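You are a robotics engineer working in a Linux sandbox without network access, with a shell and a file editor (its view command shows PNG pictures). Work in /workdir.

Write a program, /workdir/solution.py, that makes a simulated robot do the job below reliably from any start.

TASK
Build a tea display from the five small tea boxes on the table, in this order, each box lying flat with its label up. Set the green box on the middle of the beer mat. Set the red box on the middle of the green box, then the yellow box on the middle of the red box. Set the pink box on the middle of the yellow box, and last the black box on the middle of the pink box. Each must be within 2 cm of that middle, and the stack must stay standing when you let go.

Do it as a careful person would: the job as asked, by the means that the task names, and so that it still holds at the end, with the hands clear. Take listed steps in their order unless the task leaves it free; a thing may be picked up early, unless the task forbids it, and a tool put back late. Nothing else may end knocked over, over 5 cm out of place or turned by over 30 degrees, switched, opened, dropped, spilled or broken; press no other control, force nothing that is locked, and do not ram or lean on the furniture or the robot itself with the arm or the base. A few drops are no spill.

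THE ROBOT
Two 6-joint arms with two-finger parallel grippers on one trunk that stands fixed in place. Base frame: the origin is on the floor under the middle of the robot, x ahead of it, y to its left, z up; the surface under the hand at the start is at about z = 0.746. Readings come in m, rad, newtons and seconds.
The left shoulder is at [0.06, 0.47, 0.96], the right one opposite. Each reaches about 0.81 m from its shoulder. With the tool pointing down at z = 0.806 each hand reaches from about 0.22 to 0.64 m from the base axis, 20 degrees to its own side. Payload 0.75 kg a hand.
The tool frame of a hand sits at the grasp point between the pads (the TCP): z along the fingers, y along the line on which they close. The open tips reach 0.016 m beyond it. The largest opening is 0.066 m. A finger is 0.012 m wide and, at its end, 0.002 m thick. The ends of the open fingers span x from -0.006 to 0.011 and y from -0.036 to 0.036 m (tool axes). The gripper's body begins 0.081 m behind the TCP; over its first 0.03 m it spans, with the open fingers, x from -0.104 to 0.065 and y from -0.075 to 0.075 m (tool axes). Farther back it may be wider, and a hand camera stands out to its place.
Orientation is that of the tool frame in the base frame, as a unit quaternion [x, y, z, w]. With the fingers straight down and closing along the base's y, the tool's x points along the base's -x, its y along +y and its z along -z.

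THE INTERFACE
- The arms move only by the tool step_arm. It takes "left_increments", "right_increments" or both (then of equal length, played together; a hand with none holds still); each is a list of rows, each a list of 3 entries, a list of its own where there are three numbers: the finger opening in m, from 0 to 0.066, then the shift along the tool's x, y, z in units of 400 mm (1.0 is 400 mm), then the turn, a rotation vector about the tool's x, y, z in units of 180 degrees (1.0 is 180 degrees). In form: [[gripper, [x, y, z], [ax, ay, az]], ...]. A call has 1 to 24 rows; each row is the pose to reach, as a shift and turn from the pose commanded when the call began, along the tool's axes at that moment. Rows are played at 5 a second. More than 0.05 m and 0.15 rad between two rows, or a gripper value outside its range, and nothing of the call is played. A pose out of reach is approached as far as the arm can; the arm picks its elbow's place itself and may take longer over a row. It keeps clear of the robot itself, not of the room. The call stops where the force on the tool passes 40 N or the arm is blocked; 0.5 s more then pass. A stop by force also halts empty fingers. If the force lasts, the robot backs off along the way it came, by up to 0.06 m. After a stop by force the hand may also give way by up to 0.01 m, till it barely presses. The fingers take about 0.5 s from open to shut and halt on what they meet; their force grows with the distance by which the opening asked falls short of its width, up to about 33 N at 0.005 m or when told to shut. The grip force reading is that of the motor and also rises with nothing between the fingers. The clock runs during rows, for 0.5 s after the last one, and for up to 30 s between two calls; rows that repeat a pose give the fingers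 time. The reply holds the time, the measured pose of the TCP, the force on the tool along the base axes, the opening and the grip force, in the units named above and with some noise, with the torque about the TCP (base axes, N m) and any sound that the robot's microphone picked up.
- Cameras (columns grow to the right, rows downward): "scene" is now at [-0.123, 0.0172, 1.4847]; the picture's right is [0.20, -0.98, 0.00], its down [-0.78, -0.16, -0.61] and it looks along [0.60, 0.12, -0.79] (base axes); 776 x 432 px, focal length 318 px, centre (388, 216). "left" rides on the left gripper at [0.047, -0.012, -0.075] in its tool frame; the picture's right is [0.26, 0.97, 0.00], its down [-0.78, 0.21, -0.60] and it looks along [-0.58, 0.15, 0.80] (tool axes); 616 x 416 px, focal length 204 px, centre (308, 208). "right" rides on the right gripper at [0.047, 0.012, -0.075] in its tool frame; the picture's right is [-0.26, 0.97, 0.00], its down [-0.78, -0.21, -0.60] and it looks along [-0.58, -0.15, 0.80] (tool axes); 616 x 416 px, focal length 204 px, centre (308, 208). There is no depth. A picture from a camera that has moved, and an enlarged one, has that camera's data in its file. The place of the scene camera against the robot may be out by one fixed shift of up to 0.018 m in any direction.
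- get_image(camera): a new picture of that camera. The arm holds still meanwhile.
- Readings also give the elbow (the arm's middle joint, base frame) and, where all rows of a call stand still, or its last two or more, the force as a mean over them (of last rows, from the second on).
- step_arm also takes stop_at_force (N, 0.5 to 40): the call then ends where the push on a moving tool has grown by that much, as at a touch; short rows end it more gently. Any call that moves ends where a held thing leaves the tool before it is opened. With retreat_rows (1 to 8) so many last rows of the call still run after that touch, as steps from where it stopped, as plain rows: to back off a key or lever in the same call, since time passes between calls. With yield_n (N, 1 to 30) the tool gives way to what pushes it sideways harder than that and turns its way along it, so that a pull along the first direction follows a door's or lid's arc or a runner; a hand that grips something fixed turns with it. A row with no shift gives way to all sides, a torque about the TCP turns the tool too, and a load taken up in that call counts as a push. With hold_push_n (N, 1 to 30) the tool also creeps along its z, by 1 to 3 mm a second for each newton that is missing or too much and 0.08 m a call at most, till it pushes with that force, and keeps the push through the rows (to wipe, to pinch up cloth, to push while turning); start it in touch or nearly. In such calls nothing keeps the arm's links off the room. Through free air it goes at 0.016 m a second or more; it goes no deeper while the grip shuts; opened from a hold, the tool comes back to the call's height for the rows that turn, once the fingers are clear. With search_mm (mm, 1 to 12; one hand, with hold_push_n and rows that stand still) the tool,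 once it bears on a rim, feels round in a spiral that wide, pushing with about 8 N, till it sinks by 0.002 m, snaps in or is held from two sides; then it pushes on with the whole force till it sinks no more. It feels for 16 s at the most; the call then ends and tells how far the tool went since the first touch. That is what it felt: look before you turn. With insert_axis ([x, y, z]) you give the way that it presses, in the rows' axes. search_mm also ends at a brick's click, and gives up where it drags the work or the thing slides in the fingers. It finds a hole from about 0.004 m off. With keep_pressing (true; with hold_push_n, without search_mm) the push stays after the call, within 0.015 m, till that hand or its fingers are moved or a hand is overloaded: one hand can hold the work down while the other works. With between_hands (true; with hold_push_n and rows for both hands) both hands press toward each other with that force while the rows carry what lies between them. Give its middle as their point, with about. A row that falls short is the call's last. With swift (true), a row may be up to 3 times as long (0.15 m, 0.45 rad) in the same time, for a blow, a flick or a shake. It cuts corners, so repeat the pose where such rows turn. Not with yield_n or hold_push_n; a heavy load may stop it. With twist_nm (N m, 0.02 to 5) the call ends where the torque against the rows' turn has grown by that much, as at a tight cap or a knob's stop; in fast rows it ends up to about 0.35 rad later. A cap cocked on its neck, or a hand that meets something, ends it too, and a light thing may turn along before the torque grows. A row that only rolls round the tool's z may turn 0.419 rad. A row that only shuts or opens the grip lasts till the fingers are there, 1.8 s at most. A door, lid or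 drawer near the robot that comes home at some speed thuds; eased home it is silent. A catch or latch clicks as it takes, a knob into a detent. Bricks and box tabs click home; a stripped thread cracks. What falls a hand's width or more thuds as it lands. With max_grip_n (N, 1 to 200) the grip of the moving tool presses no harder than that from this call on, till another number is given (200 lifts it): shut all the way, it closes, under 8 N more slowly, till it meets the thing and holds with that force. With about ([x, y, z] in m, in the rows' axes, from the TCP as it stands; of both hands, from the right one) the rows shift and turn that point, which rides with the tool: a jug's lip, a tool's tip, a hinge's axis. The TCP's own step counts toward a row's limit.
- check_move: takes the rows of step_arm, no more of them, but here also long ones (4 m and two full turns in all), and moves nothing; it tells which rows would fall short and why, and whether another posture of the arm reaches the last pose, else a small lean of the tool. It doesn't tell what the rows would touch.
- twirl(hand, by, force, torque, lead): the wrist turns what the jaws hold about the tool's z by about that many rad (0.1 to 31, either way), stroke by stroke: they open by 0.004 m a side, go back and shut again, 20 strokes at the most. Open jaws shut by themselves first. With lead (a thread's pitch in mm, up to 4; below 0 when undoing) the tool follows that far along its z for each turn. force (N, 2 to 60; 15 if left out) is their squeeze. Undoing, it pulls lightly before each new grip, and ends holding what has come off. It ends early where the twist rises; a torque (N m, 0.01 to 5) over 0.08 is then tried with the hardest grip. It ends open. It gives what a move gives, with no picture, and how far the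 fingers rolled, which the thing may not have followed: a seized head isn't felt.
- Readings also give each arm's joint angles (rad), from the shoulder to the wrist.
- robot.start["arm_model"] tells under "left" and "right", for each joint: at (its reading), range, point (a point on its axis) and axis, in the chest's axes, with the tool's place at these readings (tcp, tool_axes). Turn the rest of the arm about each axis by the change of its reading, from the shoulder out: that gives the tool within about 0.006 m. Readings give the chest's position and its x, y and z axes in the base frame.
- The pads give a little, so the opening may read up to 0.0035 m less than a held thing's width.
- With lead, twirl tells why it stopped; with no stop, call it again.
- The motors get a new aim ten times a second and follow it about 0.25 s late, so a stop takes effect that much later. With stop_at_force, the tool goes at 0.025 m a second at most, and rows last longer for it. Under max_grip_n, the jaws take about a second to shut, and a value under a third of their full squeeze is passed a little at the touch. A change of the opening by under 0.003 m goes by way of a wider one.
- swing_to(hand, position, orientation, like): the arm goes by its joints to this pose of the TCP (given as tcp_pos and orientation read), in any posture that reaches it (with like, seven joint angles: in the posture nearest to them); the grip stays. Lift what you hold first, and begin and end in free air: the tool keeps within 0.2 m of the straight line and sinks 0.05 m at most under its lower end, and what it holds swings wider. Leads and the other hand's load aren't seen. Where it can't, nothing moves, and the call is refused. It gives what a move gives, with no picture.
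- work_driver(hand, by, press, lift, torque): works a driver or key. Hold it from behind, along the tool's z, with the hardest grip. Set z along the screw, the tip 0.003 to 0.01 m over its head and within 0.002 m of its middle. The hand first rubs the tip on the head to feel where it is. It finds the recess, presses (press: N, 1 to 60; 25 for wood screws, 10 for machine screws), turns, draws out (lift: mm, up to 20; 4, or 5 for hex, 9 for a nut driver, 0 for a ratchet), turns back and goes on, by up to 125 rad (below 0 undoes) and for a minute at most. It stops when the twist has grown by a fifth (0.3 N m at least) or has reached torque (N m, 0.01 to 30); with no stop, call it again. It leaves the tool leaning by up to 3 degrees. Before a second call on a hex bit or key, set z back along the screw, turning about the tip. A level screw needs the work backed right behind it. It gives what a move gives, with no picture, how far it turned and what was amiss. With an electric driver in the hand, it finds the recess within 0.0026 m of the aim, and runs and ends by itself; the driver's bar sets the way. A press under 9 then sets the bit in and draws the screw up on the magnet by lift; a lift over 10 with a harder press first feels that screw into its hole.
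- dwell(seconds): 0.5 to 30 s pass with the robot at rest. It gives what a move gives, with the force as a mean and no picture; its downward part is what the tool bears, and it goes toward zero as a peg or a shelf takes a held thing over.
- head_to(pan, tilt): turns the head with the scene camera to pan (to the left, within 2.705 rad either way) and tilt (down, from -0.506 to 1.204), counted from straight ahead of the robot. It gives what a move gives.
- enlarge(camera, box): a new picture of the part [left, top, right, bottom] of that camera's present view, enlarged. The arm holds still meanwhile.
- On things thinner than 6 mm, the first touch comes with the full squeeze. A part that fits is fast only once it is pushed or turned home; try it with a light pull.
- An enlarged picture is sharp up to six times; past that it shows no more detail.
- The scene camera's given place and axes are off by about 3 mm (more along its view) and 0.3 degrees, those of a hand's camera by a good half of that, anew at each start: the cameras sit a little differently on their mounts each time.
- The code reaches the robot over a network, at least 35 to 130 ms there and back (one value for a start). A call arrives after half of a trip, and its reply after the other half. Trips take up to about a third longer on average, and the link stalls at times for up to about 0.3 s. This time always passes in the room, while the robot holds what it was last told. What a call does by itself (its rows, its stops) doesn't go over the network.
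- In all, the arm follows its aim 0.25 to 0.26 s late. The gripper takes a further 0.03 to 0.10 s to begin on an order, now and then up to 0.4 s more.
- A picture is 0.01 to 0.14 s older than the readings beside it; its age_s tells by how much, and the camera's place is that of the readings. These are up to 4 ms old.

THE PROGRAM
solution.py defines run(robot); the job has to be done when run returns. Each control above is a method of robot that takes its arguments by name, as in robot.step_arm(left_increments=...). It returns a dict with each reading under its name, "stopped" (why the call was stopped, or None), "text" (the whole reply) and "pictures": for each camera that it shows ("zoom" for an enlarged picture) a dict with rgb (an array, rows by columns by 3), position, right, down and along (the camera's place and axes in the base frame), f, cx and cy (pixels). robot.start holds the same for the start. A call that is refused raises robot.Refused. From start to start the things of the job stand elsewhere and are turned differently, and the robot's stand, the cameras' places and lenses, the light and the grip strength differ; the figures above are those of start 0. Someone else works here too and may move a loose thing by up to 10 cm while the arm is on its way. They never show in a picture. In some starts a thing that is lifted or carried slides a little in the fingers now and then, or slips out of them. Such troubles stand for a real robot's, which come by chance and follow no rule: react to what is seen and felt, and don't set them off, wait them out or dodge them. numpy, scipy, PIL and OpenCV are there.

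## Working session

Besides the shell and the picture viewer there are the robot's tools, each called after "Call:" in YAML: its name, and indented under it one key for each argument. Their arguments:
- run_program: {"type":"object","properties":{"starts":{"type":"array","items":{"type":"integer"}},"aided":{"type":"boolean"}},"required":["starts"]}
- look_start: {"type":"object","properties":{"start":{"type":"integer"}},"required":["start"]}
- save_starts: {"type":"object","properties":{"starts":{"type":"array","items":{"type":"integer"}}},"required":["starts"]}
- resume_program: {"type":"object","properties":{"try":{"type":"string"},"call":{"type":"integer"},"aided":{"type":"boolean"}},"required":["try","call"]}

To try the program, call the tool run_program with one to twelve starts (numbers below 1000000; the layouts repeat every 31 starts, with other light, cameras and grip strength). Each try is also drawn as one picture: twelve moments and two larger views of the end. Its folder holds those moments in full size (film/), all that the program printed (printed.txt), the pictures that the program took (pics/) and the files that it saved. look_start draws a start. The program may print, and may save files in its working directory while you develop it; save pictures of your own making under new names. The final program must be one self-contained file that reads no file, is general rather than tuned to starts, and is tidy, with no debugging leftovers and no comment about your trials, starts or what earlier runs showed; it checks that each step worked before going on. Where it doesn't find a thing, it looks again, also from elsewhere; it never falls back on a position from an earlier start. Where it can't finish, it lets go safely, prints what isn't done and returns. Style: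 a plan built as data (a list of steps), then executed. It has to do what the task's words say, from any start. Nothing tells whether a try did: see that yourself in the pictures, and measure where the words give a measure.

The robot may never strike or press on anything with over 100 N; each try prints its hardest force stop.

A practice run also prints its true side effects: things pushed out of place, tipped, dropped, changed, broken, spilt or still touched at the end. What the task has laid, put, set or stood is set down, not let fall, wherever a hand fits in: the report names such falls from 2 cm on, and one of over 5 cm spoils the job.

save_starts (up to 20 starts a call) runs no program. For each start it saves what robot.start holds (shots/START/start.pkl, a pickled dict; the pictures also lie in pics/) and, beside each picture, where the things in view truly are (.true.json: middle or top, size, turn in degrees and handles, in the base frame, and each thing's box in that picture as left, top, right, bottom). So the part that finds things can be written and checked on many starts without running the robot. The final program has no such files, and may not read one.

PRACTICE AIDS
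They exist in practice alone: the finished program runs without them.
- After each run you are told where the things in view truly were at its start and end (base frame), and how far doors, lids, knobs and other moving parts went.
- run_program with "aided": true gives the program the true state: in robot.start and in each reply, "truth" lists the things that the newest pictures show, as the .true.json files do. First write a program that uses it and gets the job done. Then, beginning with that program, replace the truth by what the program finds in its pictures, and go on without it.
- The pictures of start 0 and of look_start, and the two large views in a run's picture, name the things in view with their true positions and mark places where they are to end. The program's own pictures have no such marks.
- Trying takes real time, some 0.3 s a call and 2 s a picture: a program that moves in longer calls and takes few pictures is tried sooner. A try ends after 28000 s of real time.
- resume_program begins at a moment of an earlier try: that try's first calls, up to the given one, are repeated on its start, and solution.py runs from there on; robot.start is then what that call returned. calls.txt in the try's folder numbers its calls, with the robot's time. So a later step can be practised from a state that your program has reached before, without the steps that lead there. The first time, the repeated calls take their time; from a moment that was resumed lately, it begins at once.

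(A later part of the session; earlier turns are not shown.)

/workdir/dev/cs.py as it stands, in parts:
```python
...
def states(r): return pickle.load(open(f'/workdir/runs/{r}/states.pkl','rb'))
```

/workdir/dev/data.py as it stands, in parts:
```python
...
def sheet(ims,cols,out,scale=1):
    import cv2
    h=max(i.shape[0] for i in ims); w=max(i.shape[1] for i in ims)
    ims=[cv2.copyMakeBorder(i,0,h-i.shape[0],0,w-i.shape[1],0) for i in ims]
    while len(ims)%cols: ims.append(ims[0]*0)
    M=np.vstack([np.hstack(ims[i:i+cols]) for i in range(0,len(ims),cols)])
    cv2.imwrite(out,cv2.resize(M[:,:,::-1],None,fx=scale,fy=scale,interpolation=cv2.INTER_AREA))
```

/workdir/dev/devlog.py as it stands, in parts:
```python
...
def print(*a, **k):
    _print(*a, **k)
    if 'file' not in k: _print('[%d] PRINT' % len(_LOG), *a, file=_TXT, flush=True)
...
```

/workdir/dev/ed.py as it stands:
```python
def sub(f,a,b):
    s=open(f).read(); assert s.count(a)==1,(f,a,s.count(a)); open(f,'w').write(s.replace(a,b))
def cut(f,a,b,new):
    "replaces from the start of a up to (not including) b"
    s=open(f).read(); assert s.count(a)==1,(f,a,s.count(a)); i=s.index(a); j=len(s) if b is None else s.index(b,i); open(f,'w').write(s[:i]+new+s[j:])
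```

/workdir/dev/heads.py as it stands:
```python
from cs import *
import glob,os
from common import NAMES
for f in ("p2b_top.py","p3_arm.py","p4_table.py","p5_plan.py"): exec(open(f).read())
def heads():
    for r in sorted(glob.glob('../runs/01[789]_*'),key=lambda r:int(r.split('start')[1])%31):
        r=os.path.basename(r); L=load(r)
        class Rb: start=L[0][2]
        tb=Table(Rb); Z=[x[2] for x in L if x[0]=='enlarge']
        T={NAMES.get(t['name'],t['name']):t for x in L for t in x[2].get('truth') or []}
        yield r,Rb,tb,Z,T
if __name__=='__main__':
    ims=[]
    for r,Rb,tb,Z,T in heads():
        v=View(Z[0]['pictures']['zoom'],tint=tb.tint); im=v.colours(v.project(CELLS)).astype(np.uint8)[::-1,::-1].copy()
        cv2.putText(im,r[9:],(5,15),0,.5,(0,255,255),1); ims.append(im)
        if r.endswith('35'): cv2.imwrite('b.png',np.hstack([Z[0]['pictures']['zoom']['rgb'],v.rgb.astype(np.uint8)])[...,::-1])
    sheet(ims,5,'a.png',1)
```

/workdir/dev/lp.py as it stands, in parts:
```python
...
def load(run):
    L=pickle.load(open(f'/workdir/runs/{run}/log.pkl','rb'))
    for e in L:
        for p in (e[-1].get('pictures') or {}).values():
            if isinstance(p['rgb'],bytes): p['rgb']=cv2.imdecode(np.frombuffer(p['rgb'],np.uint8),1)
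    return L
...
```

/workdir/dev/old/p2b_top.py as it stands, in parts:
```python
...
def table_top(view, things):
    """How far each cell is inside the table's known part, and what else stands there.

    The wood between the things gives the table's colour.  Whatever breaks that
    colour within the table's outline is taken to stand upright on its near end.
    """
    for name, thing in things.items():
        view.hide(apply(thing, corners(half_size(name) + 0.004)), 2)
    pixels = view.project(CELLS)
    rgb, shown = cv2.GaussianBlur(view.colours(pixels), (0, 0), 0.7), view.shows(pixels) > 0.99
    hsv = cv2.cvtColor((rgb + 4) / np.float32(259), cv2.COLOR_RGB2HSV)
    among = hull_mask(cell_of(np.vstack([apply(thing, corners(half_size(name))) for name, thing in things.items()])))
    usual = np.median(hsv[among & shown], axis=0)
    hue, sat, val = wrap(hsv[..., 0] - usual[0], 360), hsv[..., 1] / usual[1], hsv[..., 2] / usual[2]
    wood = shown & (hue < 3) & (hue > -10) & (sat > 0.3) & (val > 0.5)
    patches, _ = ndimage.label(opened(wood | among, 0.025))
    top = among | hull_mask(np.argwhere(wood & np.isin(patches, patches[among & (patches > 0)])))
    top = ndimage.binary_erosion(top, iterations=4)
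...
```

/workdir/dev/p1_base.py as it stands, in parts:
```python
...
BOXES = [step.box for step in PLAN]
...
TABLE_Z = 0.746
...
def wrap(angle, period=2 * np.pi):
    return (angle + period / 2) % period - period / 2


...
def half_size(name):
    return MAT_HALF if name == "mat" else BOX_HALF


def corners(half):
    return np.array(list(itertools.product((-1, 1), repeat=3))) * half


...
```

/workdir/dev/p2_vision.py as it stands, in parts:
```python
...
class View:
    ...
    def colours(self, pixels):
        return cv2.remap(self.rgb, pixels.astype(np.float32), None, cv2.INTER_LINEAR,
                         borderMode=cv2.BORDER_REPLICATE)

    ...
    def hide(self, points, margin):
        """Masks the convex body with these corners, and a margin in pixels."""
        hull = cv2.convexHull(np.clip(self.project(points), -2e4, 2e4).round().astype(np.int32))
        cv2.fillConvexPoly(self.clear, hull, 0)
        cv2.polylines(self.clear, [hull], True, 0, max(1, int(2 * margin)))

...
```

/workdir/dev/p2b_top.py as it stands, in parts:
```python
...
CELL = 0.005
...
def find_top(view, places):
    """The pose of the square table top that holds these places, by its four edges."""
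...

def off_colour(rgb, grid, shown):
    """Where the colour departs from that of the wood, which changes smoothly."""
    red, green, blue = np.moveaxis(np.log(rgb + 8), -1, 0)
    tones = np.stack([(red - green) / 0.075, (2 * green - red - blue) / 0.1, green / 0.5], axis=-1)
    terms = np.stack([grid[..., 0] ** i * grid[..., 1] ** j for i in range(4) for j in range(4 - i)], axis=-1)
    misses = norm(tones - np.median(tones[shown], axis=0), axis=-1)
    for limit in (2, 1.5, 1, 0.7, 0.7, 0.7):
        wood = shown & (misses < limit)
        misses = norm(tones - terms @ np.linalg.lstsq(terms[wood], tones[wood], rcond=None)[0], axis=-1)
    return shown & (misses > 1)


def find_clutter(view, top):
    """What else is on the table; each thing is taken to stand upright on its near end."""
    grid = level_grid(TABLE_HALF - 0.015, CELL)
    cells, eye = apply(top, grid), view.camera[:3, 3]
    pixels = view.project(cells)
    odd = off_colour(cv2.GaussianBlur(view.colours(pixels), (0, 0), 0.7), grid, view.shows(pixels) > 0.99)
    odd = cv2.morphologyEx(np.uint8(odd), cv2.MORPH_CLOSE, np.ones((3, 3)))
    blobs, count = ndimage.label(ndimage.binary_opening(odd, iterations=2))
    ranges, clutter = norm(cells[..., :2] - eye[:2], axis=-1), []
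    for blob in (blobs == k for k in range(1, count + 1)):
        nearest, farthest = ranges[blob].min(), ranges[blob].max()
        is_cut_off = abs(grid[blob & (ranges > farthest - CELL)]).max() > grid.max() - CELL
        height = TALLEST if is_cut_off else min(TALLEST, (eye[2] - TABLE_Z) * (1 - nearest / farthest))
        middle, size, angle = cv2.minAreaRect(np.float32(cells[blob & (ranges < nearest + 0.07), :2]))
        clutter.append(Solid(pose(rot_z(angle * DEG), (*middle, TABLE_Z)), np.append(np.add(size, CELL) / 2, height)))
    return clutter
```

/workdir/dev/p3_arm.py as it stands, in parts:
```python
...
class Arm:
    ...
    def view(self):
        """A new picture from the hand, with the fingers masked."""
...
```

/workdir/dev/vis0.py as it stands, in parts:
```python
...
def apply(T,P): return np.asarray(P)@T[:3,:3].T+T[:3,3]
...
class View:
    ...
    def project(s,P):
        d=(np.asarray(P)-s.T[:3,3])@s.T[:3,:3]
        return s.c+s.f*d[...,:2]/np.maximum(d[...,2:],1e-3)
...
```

```bash
cd /workdir/dev; cat p5_plan.py p6_job.py
```

```text
# ---------------------------------------------------------------- choosing a move

# Carry: take a box at grip, bring it along way, let go at release over onto
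# (None for the bare table).  Slide: draw a box along by a fingertip.
Carry = namedtuple("Carry", "arm box grip way release onto")
Slide = namedtuple("Slide", "arm box start end")

LEANS = np.arange(0, 46, 7.5) * DEG
STROKE_LEANS = np.array([0, 12, 24, 33, 39]) * DEG  # leant far, the fingertip grips badly
JOINT_RANGES = np.array([(-2.0, -1.6, 0.72, -2.0, 0.25, -2.9), (2.0, 1.2, 2.75, 2.0, 2.1, 2.9)])
EASY_REACH = 0.57
TRAVEL_Z = 0.96
PLATE_FRONT, PLATE_TOP = 0.167, 0.85  # the plate that carries the arms juts over the table
SHUT = 0.004
EXTRA_CARRY, EXTRA_SLIDE = 4.0, 3.0  # what one more move costs, in units of effort

# The hand and a held box as balls: x, y, z and radius.
FINGER_BALLS = np.array([(4, 2, 11, 5), (2, 6, -3, 9), (1, 9, -18, 14), (0, 14, -35, 20), (0, 14, -55, 25)]) / 1000
BODY_BALLS = np.array([(x, y, -98, 24) for x in (-15, 15) for y in (-55, -20, 20, 55)]
                      + [(55, -12, -83, 17), (55, 12, -83, 17), (-80, 0, -105, 30), (-50, 0, -110, 30),
                         (0, 0, -135, 40), (0, 0, -170, 40), (0, 0, -200, 40)]) / 1000
BOX_BALLS = np.array([(x, y, 0, 14) for x in (-19, 0, 19) for y in (-24, 0, 24)]) / 1000
BOX_SOLE = np.array([(x, y, -1) for x in np.linspace(-1, 1, 5) for y in np.linspace(-1, 1, 5)]) * BOX_HALF


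def ahead(heading):
    return np.array([np.cos(heading), np.sin(heading), 0])


def lean_of(tool):
    return np.arcsin(tool[2, 0] * -1)


def grip_pose(middle, heading, lean):
    """The tool's pose on a lying box whose long sides run along the heading."""
    return pose(tool_axes(heading, lean), middle + 0.009 * UP - 0.014 * lean * ahead(heading))


def hover_pose(tool):
    """Short of a pose, with what lies there in the middle of the hand's picture."""
    back = UP - tool[:3, 2]
    return shifted(tool, 0.09 * back / norm(back))


def lookout_ways(arm, release):
    """The two ways in to a pose beside a stack, from which the hand's camera sees it past the held box."""
    across = release[:3, 1]
    forward = np.cross(across, UP)
    for side in (-1, 1):
        beside = shifted(release, 0.035 * UP + (0.015 + side * arm.mount[1, 3] - 0.05 * lean_of(release)) * forward)
        yield [shifted(beside, gap * side * across) for gap in (0.125, 0.1)]


def at_height(arm, tool, height):
    """The pose at another height, drawn in as far as the reach up there demands."""
    moved = shifted(tool, (height - tool[2, 3]) * UP)
    if height <= tool[2, 3]:
        return moved
    wrist = unmapped(moved, arm.errors)[:3, 3] - HAND * tool[:3, 2] - SHOULDERS[arm.side]
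    spare = np.sqrt(EASY_REACH ** 2 - wrist[2] ** 2) / norm(wrist[:2]) - 1
    return shifted(moved, min(spare, 0) * wrist * (1, 1, 0))


def raised(arm, tool, height):
    return at_height(arm, tool, max(height, tool[2, 3]))


def least(grips):
    return min(map(first, grips.values()), default=np.inf)


def cheapest(picks, places):
    return min((picks[key][0] + places[key][0] for key in picks if key in places), default=np.inf)


class Planner:
    """Chooses the next move for one box, by the effort of the poses that it takes."""

    def __init__(self, table, arms, box, without=None):
        self.table, self.arms, self.box, self.thing = table, arms, box, table.things[box]
        solids = table.clutter + [Solid(thing, half_size(name)) for name, thing in table.things.items()
                                  if name not in (box, without)]
        self.to_solids = np.array([inv(solid.pose)[:3] for solid in solids])
        self.halves = np.array([solid.half for solid in solids])

    def gaps(self, points):
        """The distance of each point from the nearest other thing."""
        local = points @ self.to_solids[:, :, :3].transpose(0, 2, 1) + self.to_solids[:, None, :, 3]
        return norm(np.maximum(abs(local) - self.halves[:, None], 0), axis=2).min(axis=0)

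    def room(self, thing):
        return self.gaps(apply(thing, BOX_SOLE)).min()

    def effort(self, arm, tool, opening=OPEN, held=None):
        """Grows as the arm nears its limits or other things; infinite past them."""
        joints = arm.joints_at(tool)
        if (joints < JOINT_RANGES[0]).any() or (joints > JOINT_RANGES[1]).any():
            return np.inf
        balls = np.vstack([(FINGER_BALLS + (0, opening / 2, 0, 0)) * (1, side, 1, 1) for side in (-1, 1)] + [BODY_BALLS])
        wrist, (elbow, as_read) = tool[:3, 3] - HAND * tool[:3, 2], links(arm.side, joints)
        to_plate = (apply(as_read, BODY_BALLS[:, :3])[:, ::2] - (PLATE_FRONT, PLATE_TOP)).max(axis=1) - BODY_BALLS[:, 3]
        points = [apply(tool, balls[:, :3]), wrist + np.outer((0.2, 0.4, 0.6), elbow - wrist)]
        radii = [balls[:, 3], [0.04] * 3]
        cost = sum(ramp(norm((tool - tried)[:3] * (0.2, 0.2, 0.2, 1)), 0.07, 0) for tried in arm.tried) ** 2
        if held is not None:
            points.append(apply(tool @ held, BOX_BALLS[:, :3]))
            radii.append(BOX_BALLS[:, 3] + 0.016)
            cost += ramp(self.table.depth_inside(tool[:3, 3]), 0.04, 0)
        points = np.vstack(points)
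        gaps = np.append(np.minimum(self.gaps(points), points[:, 2] - TABLE_Z) - np.concatenate(radii), to_plate)
        if gaps.min() < 0:
            return np.inf
        return cost + 2 * ramp(joints[2], 1.0, 0.72) ** 2 + ramp(joints[4], 0.5, 0.25) + (ramp(gaps, 0.018, 0) ** 2).sum() / 2

    def visit(self, arm, tool, opening=OPEN):
        """The effort of coming down to a pose from the travelling height."""
        cost = self.effort(arm, tool, opening)
        if cost == np.inf:
            return cost
        hover = hover_pose(tool)
        way = (hover, between(hover, raised(arm, hover, TRAVEL_Z), 0.5))
        return cost + max(self.effort(arm, step) for step in way) / 2 + lean_of(tool) ** 2 / 2

    def grips(self, middle, headings, extra=lambda arm, tool: 0):
        """For each arm and lean that serves, the effort and pose of its best grip."""
        found = {}
        for arm, lean in itertools.product(self.arms, LEANS):
            outward = bearing(middle - SHOULDERS[arm.side])
            for heading in headings(outward):
                askew = abs(wrap(heading - outward))
                tool = grip_pose(middle, heading, lean)
                cost = self.visit(arm, tool) + askew ** 2 / 4 if askew < 2 else np.inf
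                cost += extra(arm, tool) if cost < np.inf else 0
                if cost < found.get((arm, lean), (np.inf,))[0]:
                    found[arm, lean] = cost, tool
        return found

    def picks(self, thing):
        return self.grips(thing[:3, 3], lambda outward: yaw_of(thing) + np.array([-0.5, 0.5]) * np.pi)

    def lookouts(self, arm, release):
        """Both ways in to a lookout with their efforts, the easier first."""
        held = inv(grip_pose(np.zeros(3), 0, lean_of(release))) @ pose(rot_z(np.pi / 2))
        return sorted(((max(self.effort(arm, tool, held=held) for tool in way), way)
                       for way in lookout_ways(arm, release)), key=first)

    def places(self, onto):
        base = self.table.things[onto]
        middle = np.append(base[:2, 3], top_of(onto, base) + BOX_HALF[2])
        return self.grips(middle, lambda outward: outward + np.array([0, -0.5, 0.5, -1, 1]),
                          lambda arm, tool: self.lookouts(arm, tool)[0][0] / 2)

    def way(self, arm, grip, ending):
        """The lowest clear way for the box in the hand, or None."""
        held, lifted = inv(grip) @ self.thing, shifted(grip, 0.028 * UP)
        for height in grip[2, 3] + np.arange(0.028, 0.2, 0.025):
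            way = [lifted, raised(arm, lifted, height), at_height(arm, ending[0], height), *ending]
            if all(self.effort(arm, tool, held=held) < np.inf for tool in stepped(way[1:], 0.02, 0.2)):
                return way
        return None

    def carry(self, picks, places, onto=None):
        """The effort and move of the easiest carry between such grips."""
        options = [(picks[key][0] + places[key][0], key) for key in picks if key in places]
        for cost, (arm, lean) in sorted(options, key=first):
            grip, release = picks[arm, lean][1], places[arm, lean][1]
            ending = self.lookouts(arm, release)[0][1] if onto else [shifted(release, 0.03 * UP)]
            way = self.way(arm, grip, ending)
            if way:
                return cost, Carry(arm, self.box, grip, way, release, onto)
        return np.inf, None

    def stopover(self, picks, places, shunned=()):
        """The easiest carry to a free spot from which the box can go on to places."""
        options, spots = [], CELLS[::6, ::6][self.table.inside[::6, ::6] > 0.05]
        for middle in spots[self.gaps(spots) > 0.055] + BOX_HALF[2] * UP:
            if any(apart(pose(place=middle), place) < 0.17 for place in shunned):
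                continue
            for yaw in np.arange(0, 180, 30) * DEG:
                spot = pose(rot_z(yaw), middle)
                grips = self.picks(spot)
                onward = (cheapest(grips, places) if places else least(grips)) + 2 * ramp(self.room(spot), 0.05, 0.01)
                onward += ramp(self.table.depth_inside(middle), 0.1, 0.05) + 2 * apart(spot, self.thing)
                options.append((cheapest(picks, grips) + onward, onward, grips))
        for total, onward, grips in sorted(options, key=first)[:12]:
            cost, move = self.carry(picks, grips) if total < np.inf else (total, None)
            if move:
                return cost + onward + EXTRA_CARRY, move
        return np.inf, None

    def strokes(self, shift):
        """The ways to draw the box along by a fingertip on its top, with their efforts."""
        for arm, lean, swerve in itertools.product(self.arms, STROKE_LEANS, (0, -0.6, 0.6, -1.2, 1.2)):
            axes = tool_axes(bearing(self.thing[:3, 3] - SHOULDERS[arm.side]) + swerve, lean)
            spot = self.thing[:3, 3] + BOX_HALF[2] * UP + 0.012 * shift / norm(shift)
            start = pose(axes, spot - axes @ (0.008, 0, 0.016))
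            cost = self.visit(arm, start, SHUT) + swerve ** 2 / 4 + 1.5 * ramp(lean, 0.5, 0.7)
            if cost < np.inf:
                cost += max(self.effort(arm, shifted(start, share * shift), SHUT) for share in (0.5, 1)) / 2
                yield cost, Slide(arm, self.box, start, shifted(start, shift))

    def slide(self, places):
        """The easiest slide after which the box can be taken."""
        options, edge = [], min(0.04, self.table.depth_inside(self.thing[:3, 3]) - 0.007)
        room = min(0.012, self.room(self.thing) - 0.001)
        for heading in np.arange(0, 360, 20) * DEG:
            for length in np.arange(0.01, 0.2, 0.01):
                spot = shifted(self.thing, length * ahead(heading))
                if self.room(spot) < room or self.table.depth_inside(spot[:3, 3]) < edge:
                    break
                if length > 0.025 and round(100 * length) % 2:
                    grips = self.picks(spot)
                    onward = min(cheapest(grips, places), least(grips) + least(places) + EXTRA_CARRY + 2)
                    options.append((onward + 12 * length + ramp(self.room(spot), 0.03, 0), length * ahead(heading)))
        best = np.inf, None
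        for onward, shift in sorted(options, key=first)[:30]:
            if onward + EXTRA_SLIDE < best[0]:
                moves = [(onward + cost / 2 + EXTRA_SLIDE, move) for cost, move in self.strokes(shift)]
                best = min([best] + moves, key=first)
        return best

    def toward(self, onto):
        """A move that puts the box onto a thing or makes that possible, or None."""
        picks, places = self.picks(self.thing), self.places(onto)
        options = [self.carry(picks, places, onto)]
        if places and options[0][0] > least(places) + EXTRA_SLIDE + 1 and self.thing[2, 3] < TABLE_Z + 0.02:
            options.append(self.slide(places))
        if min(options, key=first)[0] > least(picks) + least(places) + EXTRA_CARRY + 1:
            options.append(self.stopover(picks, places))
        return min(options, key=first)[1]

    def aside(self, shunned):
        """A move that takes the box to the bare table, away from some places, or None."""
        return self.stopover(self.picks(self.thing), None, shunned)[1]


def choose_move(table, arms, step):
    """The next move for a step, after clearing away any box that hinders it."""
    places = [table.things[step.box], table.things[step.onto]]
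    loads = [box for name in step for box in table.loads(name) if box != step.box]
    if loads:
        while table.loads(loads[0]):
            loads = table.loads(loads[0])
        return Planner(table, arms, loads[0]).aside(places[1:])
    move = Planner(table, arms, step.box).toward(step.onto)
    later = [box for box in BOXES[BOXES.index(step.box) + 1:] if box in table.things]
    for box in sorted(later, key=lambda box: apart(table.things[box], places[0])):
        if move is None and Planner(table, arms, step.box, without=box).toward(step.onto):
            move = Planner(table, arms, box).aside(places[:1] + [table.things[box]])
    return move
# ---------------------------------------------------------------- making a move

PARKS = {"left": pose(tool_axes(0, 0), (0.3, 0.52, 1.05)), "right": pose(tool_axes(0, 0), (0.3, -0.52, 1.05))}
HAND_SLACK = [0.015, 0.015, 0.015, 0.06, 0.06, 0.15]
HELD_SLACK = [0.001, 0.005, 0.005, 0.08, 0.02, 0.02]
NEAR_YAW = np.arange(-12, 13, 6) * DEG
STRAIGHTEST = 0.6  # past this elbow angle, friction reads as a blow
MOST_MOVES = 26


def sight(arm, view, name, thing):
    """Corrects the arm's idea of its place by a known thing; tells by how much."""
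    def fits():
        yield refit(view, name, thing, HAND_SLACK)
        for rise in (0, -0.01, 0.01, -0.02, 0.02):
            yield find_level(view, name, thing[:3, 3] + rise * UP, 0.03, yaw_of(thing) + NEAR_YAW, HAND_SLACK)

    fit = best_fit(fits(), 0.88)
    if fit is None or not arm.learn(fit.pose, thing):
        raise Trouble(f"{name} is not where it was")
    return apart(fit.pose, thing)


def check_reach(arm, tool):
    if arm.joints_at(tool)[2] < STRAIGHTEST:
        raise Trouble(f"it is too far for the {arm.side} arm")


def approach(arm, box, thing, tool, height):
    """Brings the open hand to a height over a pose, till two looks at the box agree."""
    hover = hover_pose(tool)
    arm.move(raised(arm, hover, TRAVEL_Z), speed=FAST)
    arm.move(hover, speed=CARRY)
    arm.tried.append(tool)
    sight(arm, arm.view(), box, thing)
    check_reach(arm, tool)
    arm.move(shifted(tool, (height + 0.01) * UP))
    sight(arm, arm.view(), box, thing)
    for _ in range(3):
        arm.move(shifted(tool, height * UP))
        if sight(arm, arm.view(), box, thing) < 0.002:
            return
    raise Trouble(f"{box} does not lie still")


def take(arm, box, thing, grip):
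    approach(arm, box, thing, grip, 0.029)
    arm.settle(shifted(grip, 0.027 * UP), (0.003, 0.0007, 0.003))
    for height in (0.014, 0):
        if not arm.sink(shifted(grip, height * UP), 0.0045):
            raise Trouble(f"a finger came down on {box}")
    arm.set_fingers(0)
    if not arm.holds:
        raise Trouble(f"the fingers did not close on {box}")


def in_hand(arm, view, box, held):
    """The box's pose in the tool frame, as it may have slid; masks it in the view."""
    if not arm.holds:
        raise Trouble(f"{box} has left the fingers")
    best = Fit(arm.tool @ held, 300, 0, 0)
    for size, (x, z, swing) in itertools.product((0, 1, 2), itertools.product((0, -1, 1), repeat=3)):
        if best.share < 0.85 - 0.25 * (size == 2) and bool(size) == any((x, z, swing)):
            slip = pose(rot_y(0.12 * size * swing), (0.006 * size * x, 0, 0.006 * size * z))
            fit = fit_outline(view, lambda eye: outline(box, eye), arm.tool @ slip @ held, HELD_SLACK)
            best = max(best, fit._replace(length=fit.length * (1 - 0.04 * size)), key=lambda fit: fit.length)
    view.hide(apply(best.pose, corners(BOX_HALF)), 4)
    return inv(arm.tool) @ best.pose


def set_down(arm, release):
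    """Lowers the box till it rests, lets go and lifts the fingers off it."""
    arm.move(shifted(release, 0.008 * UP))
    arm.settle(shifted(release, 0.006 * UP), 0.0025)
    arm.sink(shifted(release, -0.003 * UP), 0.004)
    arm.set_fingers(OPEN)


def put_back(move, thing, held):
    """Takes the box back the way it came, if it is still in the hand."""
    arm = move.arm
    for _ in range(3):
        try:
            if arm.holds:
                height = max(move.way[1][2, 3], arm.tool[2, 3])
                way = [raised(arm, tool, height) for tool in [arm.tool, *move.way[:0:-1]]]
                nearest = min(range(1, len(way)), key=lambda k: apart(way[k], way[0]))
                arm.move(way[0], *way[nearest:], move.way[0], speed=CARRY)
                set_down(arm, thing @ inv(in_hand(arm, arm.view(), move.box, held)))
            return
        except Trouble as trouble:
            print(f"While putting {move.box} back, {trouble}.")


def make_carry(table, move):
    arm, box, thing = move.arm, move.box, table.things[move.box]
    take(arm, box, thing, move.grip)
    held = inv(move.grip) @ thing
    goal = move.release @ held
    try:
        arm.move(move.way[0])
        arm.move(*move.way[1:], speed=CARRY)
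        view = arm.view()
        held = in_hand(arm, view, box, held)
        if move.onto:
            sight(arm, view, move.onto, table.things[move.onto])
            check_reach(arm, goal @ inv(held))
            arm.move(shifted(goal @ inv(held), 0.035 * UP), shifted(goal @ inv(held), 0.025 * UP), speed=CARRY / 2)
            view = arm.view()
            held = in_hand(arm, view, box, held)
            fit = refit(view, move.onto, table.things[move.onto], HAND_SLACK)
            if fit.visible > 0.3 and fit.share < 0.3:
                raise Trouble(f"{move.onto} is not where it was")
    except Trouble:
        arm.tried.append(arm.tool)
        put_back(move, thing, held)
        raise
    table.things[box] = goal
    set_down(arm, goal @ inv(held))


def make_slide(table, move):
    arm, box = move.arm, move.box
    approach(arm, box, table.things[box], move.start, 0.012)
    arm.set_fingers(SHUT)
    arm.settle(shifted(move.start, 0.005 * UP), 0.003)
    arm.move(shifted(move.start, -0.005 * UP))
    arm.move(shifted(move.end, -0.005 * UP))
    table.things[box] = shifted(table.things[box], move.end[:3, 3] - move.start[:3, 3])


def withdraw(arm):
    """Opens the hand and takes it up and out of the head camera's sight."""
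    if arm.opening == 0:
        arm.set_fingers(OPEN)
    for _ in range(3):
        try:
            if arm.tool[2, 3] < TRAVEL_Z - 0.02:
                clear = shifted(arm.tool, 0.035 * UP)
                arm.move(clear)
                arm.opening = OPEN
                arm.move(raised(arm, clear, max(TRAVEL_Z, clear[2, 3] + 0.02)), speed=CARRY)
            break
        except Trouble as trouble:
            print(trouble)
    arm.swing(PARKS[arm.side])


def run(robot):
    arms, table = [Arm(robot, side) for side in SHOULDERS], Table(robot)
    for arm in arms:
        arm.swing(PARKS[arm.side])
    for moves in itertools.count():
        table.survey()
        undone = list(itertools.dropwhile(table.is_done, PLAN))
        if not undone or moves == MOST_MOVES or set(undone[0]) & set(table.missing):
            break
        move = choose_move(table, arms, undone[0])
        if move is None:
            break
        arm = move.arm
        errors, doubt = arm.errors, arm.doubt
        try:
            (make_slide if isinstance(move, Slide) else make_carry)(table, move)
            withdraw(arm)
        except Trouble as trouble:
            print(f"Trying again, as {trouble}.")
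            withdraw(arm)
            arm.errors, arm.doubt = errors, doubt + np.diag(ERROR_SPREAD ** 2) / 20
    for step in undone:
        print(f"Not done: {step.box} onto {step.onto}")
    if not undone:
        print("The display stands.")
```

```bash
cd /workdir/dev; cat devlog.py build.py simplan.py cs.py lp.py sm.sh ed.py; ls ../runs
```

```text
# ---- development harness (never part of the final file)
import pickle as _pickle, time as _time, traceback as _tb
_LOG = []
_TXT = open('dev.txt', 'w')
np.set_printoptions(suppress=True, precision=4, linewidth=200)
NAMES={'mint packet':'green','rooibos packet':'red','linden packet':'yellow','jasmine packet':'pink','black tea packet':'black','beer mat':'mat'}
TRUTH = {}
def say(*a):
    print('[%d]' % len(_LOG), *a, file=_TXT, flush=True)
def _packed(r):
    return dict(r, pictures={c: dict(p, rgb=cv2.imencode('.png', np.asarray(p['rgb'], np.uint8))[1].tobytes()) for c, p in (r.get('pictures') or {}).items()})
class _Spy:
    def __init__(s, robot):
        s._r = robot; s.last = robot.start; s.start = robot.start; s.Refused = robot.Refused
        _LOG.append(('start', {}, _packed(robot.start))); s.note(robot.start)
    def note(s, r):
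        for t in r.get('truth') or []:
            TRUTH[NAMES.get(t['name'], t['name'])] = t
    def __getattr__(s, name):
        def call(**kw):
            r = getattr(s._r, name)(**kw)
            _LOG.append((name, kw, _packed(r))); s.note(r)
            if 'left_tcp_pos' in r: s.last = r
            if r.get('stopped'): say('STOPPED', name, r['stopped'])
            return r
        return call
def tpose(n):
    t = TRUTH[n]; return pose(rot_z(t['yaw'] * DEG), t['centre'])
def show(T):
    return '(%.4f %.4f %.4f) yaw %.1f tilt %.1f' % (*T[:3, 3], yaw_of(T) / DEG, np.arccos(min(1, abs(T[2, 2]))) / DEG)
def diff(a, b):
    d = inv(a) @ b
    return 'mm %s deg %s' % (np.round(d[:3, 3] * 1e3, 1), np.round(turn_of(d) / DEG, 1))
_move = Arm.move
def _lmove(s, *goals, **kw):
    try: _move(s, *goals, **kw)
    finally:
        j = joints_for(s.side, s.reading)
        say('  move', s.side[0], 't %.1f' % s.robot.last['time'], np.round(goals[-1][:3, 3], 3), 'err', diff(goals[-1], s.tool), 'dz %.1f' % ((s.tool[2, 3] - goals[-1][2, 3]) * 1e3), 'elbow %.2f' % j[2], 'lag', np.round((j - joints_for(s.side, s.aim)) * 1e3).astype(int), 'F', np.round(s.robot.last[s.side + '_wrist_force']).astype(int), 'w', s.width)
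Arm.move = _lmove
def _wrap(name, after):
    f = globals().get(name)
    if f is None: return
    def g(*a, **k):
        r = f(*a, **k); after(r, *a, **k); return r
    globals()[name] = g
_bf = best_fit
_LAST = [None]
def best_fit(fits, enough):
    _LAST[0] = _bf(fits, enough); return _LAST[0]
_sight = sight
def sight(arm, view, name, thing):
    _CASES.append(dict(kind='sight', k=len(_LOG), camera=view.camera.copy(), clear=np.packbits(view.clear > .5), name=name, thing=thing))
    try: return _sight(arm, view, name, thing)
    finally:
        f = _LAST[0]; _CASES[-1]['fit'] = f and tuple(f)
        say('   sight', name, None if f is None else 'share %.2f vis %.2f' % (f.share, f.visible) + ' off %s turn %s' % (np.round((f.pose - thing)[:3, 3] * 1e3, 1), np.round(turn_of(f.pose @ inv(thing)) / DEG, 1)))
_CASES = []
_ih = in_hand
def in_hand(arm, view, box, held):
    c = dict(kind='held', k=len(_LOG), camera=view.camera.copy(), clear=np.packbits(view.clear > .5), name=box, tool=arm.tool, held=held); _CASES.append(c)
    c['fit'] = _ih(arm, view, box, held); return c['fit']
_wrap('in_hand', lambda r, arm, view, box, held: say('   in hand', box, diff(held, r)))
def _chosen(m, table, arms, step):
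    if m is None: say('NO MOVE', step); return
    if isinstance(m, Slide): say('SLIDE', m.box, m.arm.side, 'lean %.0f' % (lean_of(m.start) / DEG), np.round(m.end[:3, 3] - m.start[:3, 3], 3))
    else: say('CARRY', m.box, m.arm.side, 'lean %.0f' % (lean_of(m.grip) / DEG), 'onto', m.onto, np.round(m.release[:3, 3], 3), 'heights', [round(float(t[2, 3]), 3) for t in m.way])
_wrap('choose_move', _chosen)
_survey = Table.survey
def _lsurvey(s, *a):
    _survey(s, *a)
    say('SURVEY missing', s.missing, ' | '.join(n[:3] + ' ' + show(t) for n, t in s.things.items()))
    if TRUTH: say(' TRUTH', ' | '.join(n[:3] + ' ' + show(tpose(n)) for n in s.things if n in TRUTH))
    _STATES.append((len(_LOG), dict(s.things), s.inside, s.clutter))
Table.survey = _lsurvey
_STATES = []
_print = print
def print(*a, **k):
    _print(*a, **k)
    if 'file' not in k: _print('[%d] PRINT' % len(_LOG), *a, file=_TXT, flush=True)
_run = run
def run(robot):
    try: _run(_Spy(robot))
    except Exception:
        say(_tb.format_exc()); print(_tb.format_exc()[-600:])
    finally: _pickle.dump(_CASES, open('marks.pkl', 'wb')); _pickle.dump(_LOG, open('log.pkl', 'wb')); _pickle.dump([(a,b,c,[tuple(x) for x in d]) for a,b,c,d in _STATES], open('states.pkl', 'wb'))
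import sys,ast
parts=['p1_base.py','p2_vision.py','p2b_top.py','p3_arm.py','p4_table.py','p5_plan.py','p6_job.py']
s='\n\n\n'.join(open('/workdir/dev/'+p).read().strip('\n') for p in parts)+'\n'
if 'dev' in sys.argv: s+=open('/workdir/dev/devlog.py').read()
ast.parse(s); open('/workdir/solution.py','w').write(s); print(len(s.splitlines()),'lines')
import sys,time,numpy as np
for f in ('p1_base.py','p2_vision.py','p2b_top.py','p3_arm.py','p4_table.py','p5_plan.py'): exec(open(f).read())
from common import start,truth
class R: pass
def world(i):
    r=R(); r.start=start(i); T=truth(i); tb=Table(r)
    tb.things={n:pose(rot_z(T[n]['yaw']*DEG),T[n]['centre']) for n in BOXES+['mat']}
    among=hull_mask(cell_of(np.vstack([apply(t,corners(half_size(n))) for n,t in tb.things.items()])))
    tb.inside=ndimage.distance_transform_edt(ndimage.distance_transform_edt(~among)*CELL<.03)*CELL
    tb.clutter=[Solid(pose(rot_z(t['yaw']*DEG),(*t['centre'][:2],TABLE_Z)),np.array([.05,.035,.15] if 'menu' in n else [.025,.025,.09])) for n,t in T.items() if n not in tb.things]
    return tb,[Arm(r,s) for s in SHOULDERS]
def sim(i,rng=None):
    tb,arms=world(i); out=[]; t0=time.time(); tm=0
    who=None if rng is None else rng.choice(BOXES+['mat'])
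    for k in range(25):
        todo=[s for s in PLAN if not tb.is_done(s)]
        if not todo: break
        s=todo[0]
        if who in s:
            P=Planner(tb,arms,who) if who!='mat' else None
            for _ in range(100):
                c=shifted(tb.things[who],rng.uniform(.06,.1)*ahead(rng.uniform(0,7)))
                if tb.depth_inside(c[:3,3])>0.01 and min(apart(c,t) for n,t in tb.things.items() if n!=who)>.1: tb.things[who]=c; out.append('~'+who); break
            who=None
        t1=time.time(); m=choose_move(tb,arms,s); tm=max(tm,time.time()-t1)
        if m is None: out.append('STUCK '+s.box+str(np.round(tb.things[s.box][:2,3],2))+str(np.round(tb.things['mat'][:2,3],2))); break
        s=Step(m.box,None)
        if isinstance(m,Slide):
            d=m.end[:3,3]-m.start[:3,3]; tb.things[s.box]=shifted(tb.things[s.box],.9*d); out.append('%s:S%s%d(%.2f)'%(s.box[0],m.arm.side[0],100*norm(d)+.5,m.arm.joints_at(m.start)[2]))
        else:
            tb.things[s.box]=m.release@inv(m.grip)@tb.things[s.box]
            out.append('%s:%s%s%d(%.2f,%.2f)'%(s.box[0],'C' if m.onto else 'T',m.arm.side[0],lean_of(m.grip)/DEG+.5,m.arm.joints_at(m.grip)[2],m.arm.joints_at(m.release)[2]))
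    print(i,'%.1f/%.1f'%(tm,time.time()-t0),' '.join(out),flush=True)
if __name__=='__main__':
    for i in range(31): sim(i,np.random.default_rng(i+100*int(sys.argv[1])) if len(sys.argv)>1 else None)
from tv import *
import pickle
from lp import load
HAND_SLACK = [0.015, 0.015, 0.015, 0.06, 0.06, 0.15]
def cases(*runs):
    import os
    for r in runs:
        if os.path.exists(f'/workdir/runs/{r}/cases.pkl'): C=pickle.load(open(f'/workdir/runs/{r}/cases.pkl','rb'))
        else:
            L=load(r); C=pickle.load(open(f'/workdir/runs/{r}/marks.pkl','rb'))
            for c in C:
                p=list(L[c['k']-1][2]['pictures'].values())[0]; v=View(p,c['camera'])
                c['view']=dict(rgb=p['rgb'],focal=v.focal,centre=v.centre,camera=v.camera,clear=np.unpackbits(c['clear'])[:v.clear.size].reshape(v.clear.shape))
        for c in C: c['run']=r; yield c
def mkview(p):
    v=View.__new__(View); v.__dict__.update(p); v.rgb=v.rgb.astype(np.float32); v.clear=v.clear.astype(np.float32); return v
def states(r): return pickle.load(open(f'/workdir/runs/{r}/states.pkl','rb'))
import pickle,sys,cv2,numpy as np
from data import sheet
def load(run):
    L=pickle.load(open(f'/workdir/runs/{run}/log.pkl','rb'))
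    for e in L:
        for p in (e[-1].get('pictures') or {}).values():
            if isinstance(p['rgb'],bytes): p['rgb']=cv2.imdecode(np.frombuffer(p['rgb'],np.uint8),1)
    return L
if __name__=='__main__':
    L=load(sys.argv[1]); ims=[]
    for k in map(int,sys.argv[2:]):
        im=list(L[k-1][2]['pictures'].values())[0]['rgb'].copy(); cv2.putText(im,str(k),(5,20),0,.7,(255,255,0),2); ims.append(im)
    sheet(ims,3,'a.png',.85)
#!/bin/bash
# short summary of runs
for r in "$@"; do echo "== $r"; grep -E "SLIDE|CARRY|PRINT|STOPPED|NO MOVE|missing \[.+\] |Trace|Error|LOOK|TIP" /workdir/runs/$r/dev.txt | sed 's/ heights.*//; s/\(missing \[[^]]*\]\).*/\1/' | grep -v "missing \[\]" | cut -c1-140; done
def sub(f,a,b):
    s=open(f).read(); assert s.count(a)==1,(f,a,s.count(a)); open(f,'w').write(s.replace(a,b))
def cut(f,a,b,new):
    "replaces from the start of a up to (not including) b"
    s=open(f).read(); assert s.count(a)==1,(f,a,s.count(a)); i=s.index(a); j=len(s) if b is None else s.index(b,i); open(f,'w').write(s[:i]+new+s[j:])
003_start0
004_start1
004_start11
004_start17
004_start20
004_start27
004_start3
004_start30
004_start4
004_start5
004_start8
005_start0
006_start0
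007_start0
007_start1
007_start5
008_start2
008_start3
008_start4
008_start6
008_start7
008_start8
009_start8
010_start7
011_start8
012_start10
012_start11
012_start12
012_start13
012_start14
012_start15
012_start16
012_start17
012_start18
012_start19
012_start20
012_start9
016_start9
017_start33
017_start34
017_start35
017_start37
017_start41
017_start42
017_start62
017_start63
017_start67
017_start69
017_start70
017_start9
018_start13
018_start16
018_start18
018_start21
018_start46
018_start48
018_start50
018_start53
018_start74
018_start76
018_start82
018_start85
019_start56
019_start58
019_start61
019_start86
019_start88
019_start90
019_start91
020_start14
```

```bash
cd /workdir/dev; python3 - <<'E'
from ed import *
cut('p2b_top.py','def off_colour','def find_clutter','''def off_colour(rgb, shown):
    """Where the colour is not that of the wood, whether shaded, shining or overexposed."""
    hsv = cv2.cvtColor((rgb + 4) / np.float32(259), cv2.COLOR_RGB2HSV)
    usual = np.median(hsv[shown], axis=0)
    hue, sat, val = wrap(hsv[..., 0] - usual[0], 360), hsv[..., 1] / usual[1], hsv[..., 2] / usual[2]
    glare = (rgb[..., 0] > 245) & (sat > 0.25)
    return shown & ~glare & ((hue > 6) | (hue < -13) | (sat < 0.25) | (val < 0.45))


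''')
sub('p2b_top.py',"0.7), grid, view.shows","0.7), view.shows")
E
cat > sq.py <<'E'
from heads import *
import time
PLATE=np.array([(x,y,.835) for x in (0.02,.17) for y in (-.7,.7)])
CELLS = np.stack(np.meshgrid(np.arange(0.15, 1.0, CELL), np.arange(-0.5, 0.6, CELL), [TABLE_Z], indexing="ij"),axis=-1)[:, :, 0]
def cell_of(points): return np.round((np.asarray(points)[..., :2] - CELLS[0, 0, :2]) / CELL).astype(np.int32)
def rect(im,F,h,col): cv2.polylines(im,[np.ascontiguousarray(cell_of(apply(F,np.array([(-1,-1,0),(-1,1,0),(1,1,0),(1,-1,0)])*h))[:,::-1])],True,col,1)
if __name__=='__main__':
    ims=[]; W={}
    try: tops=pickle.load(open('tops.pkl','rb'))
    except: tops={}
    for r,Rb,tb,Z,T in heads():
        v=View(Z[0]['pictures']['zoom'],tint=tb.tint); things=states(r)[0][1]
        v.hide(PLATE,3)
        for name, thing in things.items(): v.hide(apply(thing, corners(half_size(name) + 0.004)), 2)
        if r not in tops: tops[r]=find_top(v,np.array([t[:3,3] for t in things.values()]))
        F=tops[r]; C=find_clutter(v,F)
        im=v.colours(v.project(CELLS)).astype(np.uint8)
        rect(im,F,.34,(0,0,255))
        for c in C: rect(im,c.pose,c.half,(0,255,255) if c.half[2]>.1 else (0,255,0) if c.half[2]>.05 else (255,255,255))
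        out=[]
        for n,t in T.items():
            if n in BOXES+['mat'] or 'centre' not in t: continue
            p=np.append(t['centre'][:2],TABLE_Z+.02)
            d=min([norm(np.maximum(abs(apply(inv(c.pose),p))-c.half,0)) for c in C]+[9])
            out.append('%s(%.2f,%.2f):%d'%(n[:4],*p[:2],d*1000))
        print(r[9:],len(C),' '.join(out))
        W[int(r.split('start')[1])%31]=(F,[tuple(c) for c in C],T)
        im=im[::-1,::-1].copy()
        cv2.putText(im,r[9:],(5,15),0,.5,(0,255,255),1); ims.append(im)
    pickle.dump(tops,open('tops.pkl','wb')); pickle.dump(W,open('worlds.pkl','wb'))
    sheet(ims,7,'a.png',1.1)
E
python3 sq.py
```

```text
62 3 
63 3 
33 3 
34 3 
35 6 
67 3 
37 3 tabl(0.82,0.26):0 salt(0.84,0.14):18
69 2 
70 3 pepp(0.56,-0.48):0 salt(0.60,-0.45):0 tabl(0.67,-0.35):0
9 3 
41 3 
42 2 
74 3 tabl(0.77,0.27):0
13 5 tabl(0.79,0.14):0
76 3 
46 6 tabl(0.68,0.24):0 salt(0.70,0.12):8 pepp(0.70,0.07):0
16 3 
48 2 tabl(0.31,-0.09):0 salt(0.29,0.03):0 pepp(0.29,0.08):0
18 2 
50 2 
82 3 
21 3 
53 3 
85 2 
86 3 tabl(0.82,0.25):0
56 3 
88 2 
58 5 tabl(0.70,0.24):0
90 2 
91 4 tabl(0.79,0.14):0
61 3 
```

View /workdir/dev/a.png

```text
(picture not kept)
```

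```bash
cd /workdir/dev; sed -n 30,70p p2b_top.py; ls -la worlds.pkl; cat common.py; ls ../runs | wc -l
```

```text
            score[abs(grid - place).max(axis=2) > TABLE_HALF - 0.015] = 0
        found.append((score.max(), frame @ pose(place=grid.reshape(-1, 3)[score.argmax()])))
    return max(found, key=first)[1]


def off_colour(rgb, shown):
    """Where the colour is not that of the wood, whether shaded, shining or overexposed."""
    hsv = cv2.cvtColor((rgb + 4) / np.float32(259), cv2.COLOR_RGB2HSV)
    usual = np.median(hsv[shown], axis=0)
    hue, sat, val = wrap(hsv[..., 0] - usual[0], 360), hsv[..., 1] / usual[1], hsv[..., 2] / usual[2]
    glare = (rgb[..., 0] > 245) & (sat > 0.25)
    return shown & ~glare & ((hue > 6) | (hue < -13) | (sat < 0.25) | (val < 0.45))


def find_clutter(view, top):
    """What else is on the table; each thing is taken to stand upright on its near end."""
    grid = level_grid(TABLE_HALF - 0.015, CELL)
    cells, eye = apply(top, grid), view.camera[:3, 3]
    pixels = view.project(cells)
    odd = off_colour(cv2.GaussianBlur(view.colours(pixels), (0, 0), 0.7), view.shows(pixels) > 0.99)
    odd = cv2.morphologyEx(np.uint8(odd), cv2.MORPH_CLOSE, np.ones((3, 3)))
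    blobs, count = ndimage.label(ndimage.binary_opening(odd, iterations=2))
    ranges, clutter = norm(cells[..., :2] - eye[:2], axis=-1), []
    for blob in (blobs == k for k in range(1, count + 1)):
        nearest, farthest = ranges[blob].min(), ranges[blob].max()
        is_cut_off = abs(grid[blob & (ranges > farthest - CELL)]).max() > grid.max() - CELL
        height = TALLEST if is_cut_off else min(TALLEST, (eye[2] - TABLE_Z) * (1 - nearest / farthest))
        middle, size, angle = cv2.minAreaRect(np.float32(cells[blob & (ranges < nearest + 0.07), :2]))
        clutter.append(Solid(pose(rot_z(angle * DEG), (*middle, TABLE_Z)), np.append(np.add(size, CELL) / 2, height)))
    return clutter
-rw-r--r-- 1 agent agent 56432 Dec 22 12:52 worlds.pkl
import pickle, json, numpy as np
NAMES={'mint packet':'green','rooibos packet':'red','linden packet':'yellow','jasmine packet':'pink','black tea packet':'black','beer mat':'mat'}
def start(i): return pickle.load(open(f'/workdir/shots/{i}/start.pkl','rb'))
def truth(i):
    th={}
    for c in ['scene','left','right']:
        for t in json.load(open(f'/workdir/shots/{i}/pics/000_{c}.true.json'))['things']: th[NAMES.get(t['name'],t['name'])]=t
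    return th
70
```

```bash
cd /workdir/dev; python3 - <<'E'
from ed import *
cut('p2b_top.py','def off_colour','def find_clutter','''def off_colour(rgb, shown):
    """Where the colour is not that of the wood, be it shaded, shining or overexposed."""
    hsv = cv2.cvtColor((rgb + 4) / np.float32(259), cv2.COLOR_RGB2HSV)
    usual = np.median(hsv[shown], axis=0)
    hue, sat, val = wrap(hsv[..., 0] - usual[0], 360), hsv[..., 1] / usual[1], hsv[..., 2] / usual[2]
    paler = sat < 0.62 * ndimage.median_filter(np.where(shown, sat, 1), 21)
    glare = (rgb[..., 0] > 245) & ~paler
    return shown & ~glare & ((hue > 6) | (hue < -13) | (sat < 0.25) | paler | (val < 0.45))


''')
E
python3 sq.py >/dev/null
```

```text
(no output)
```

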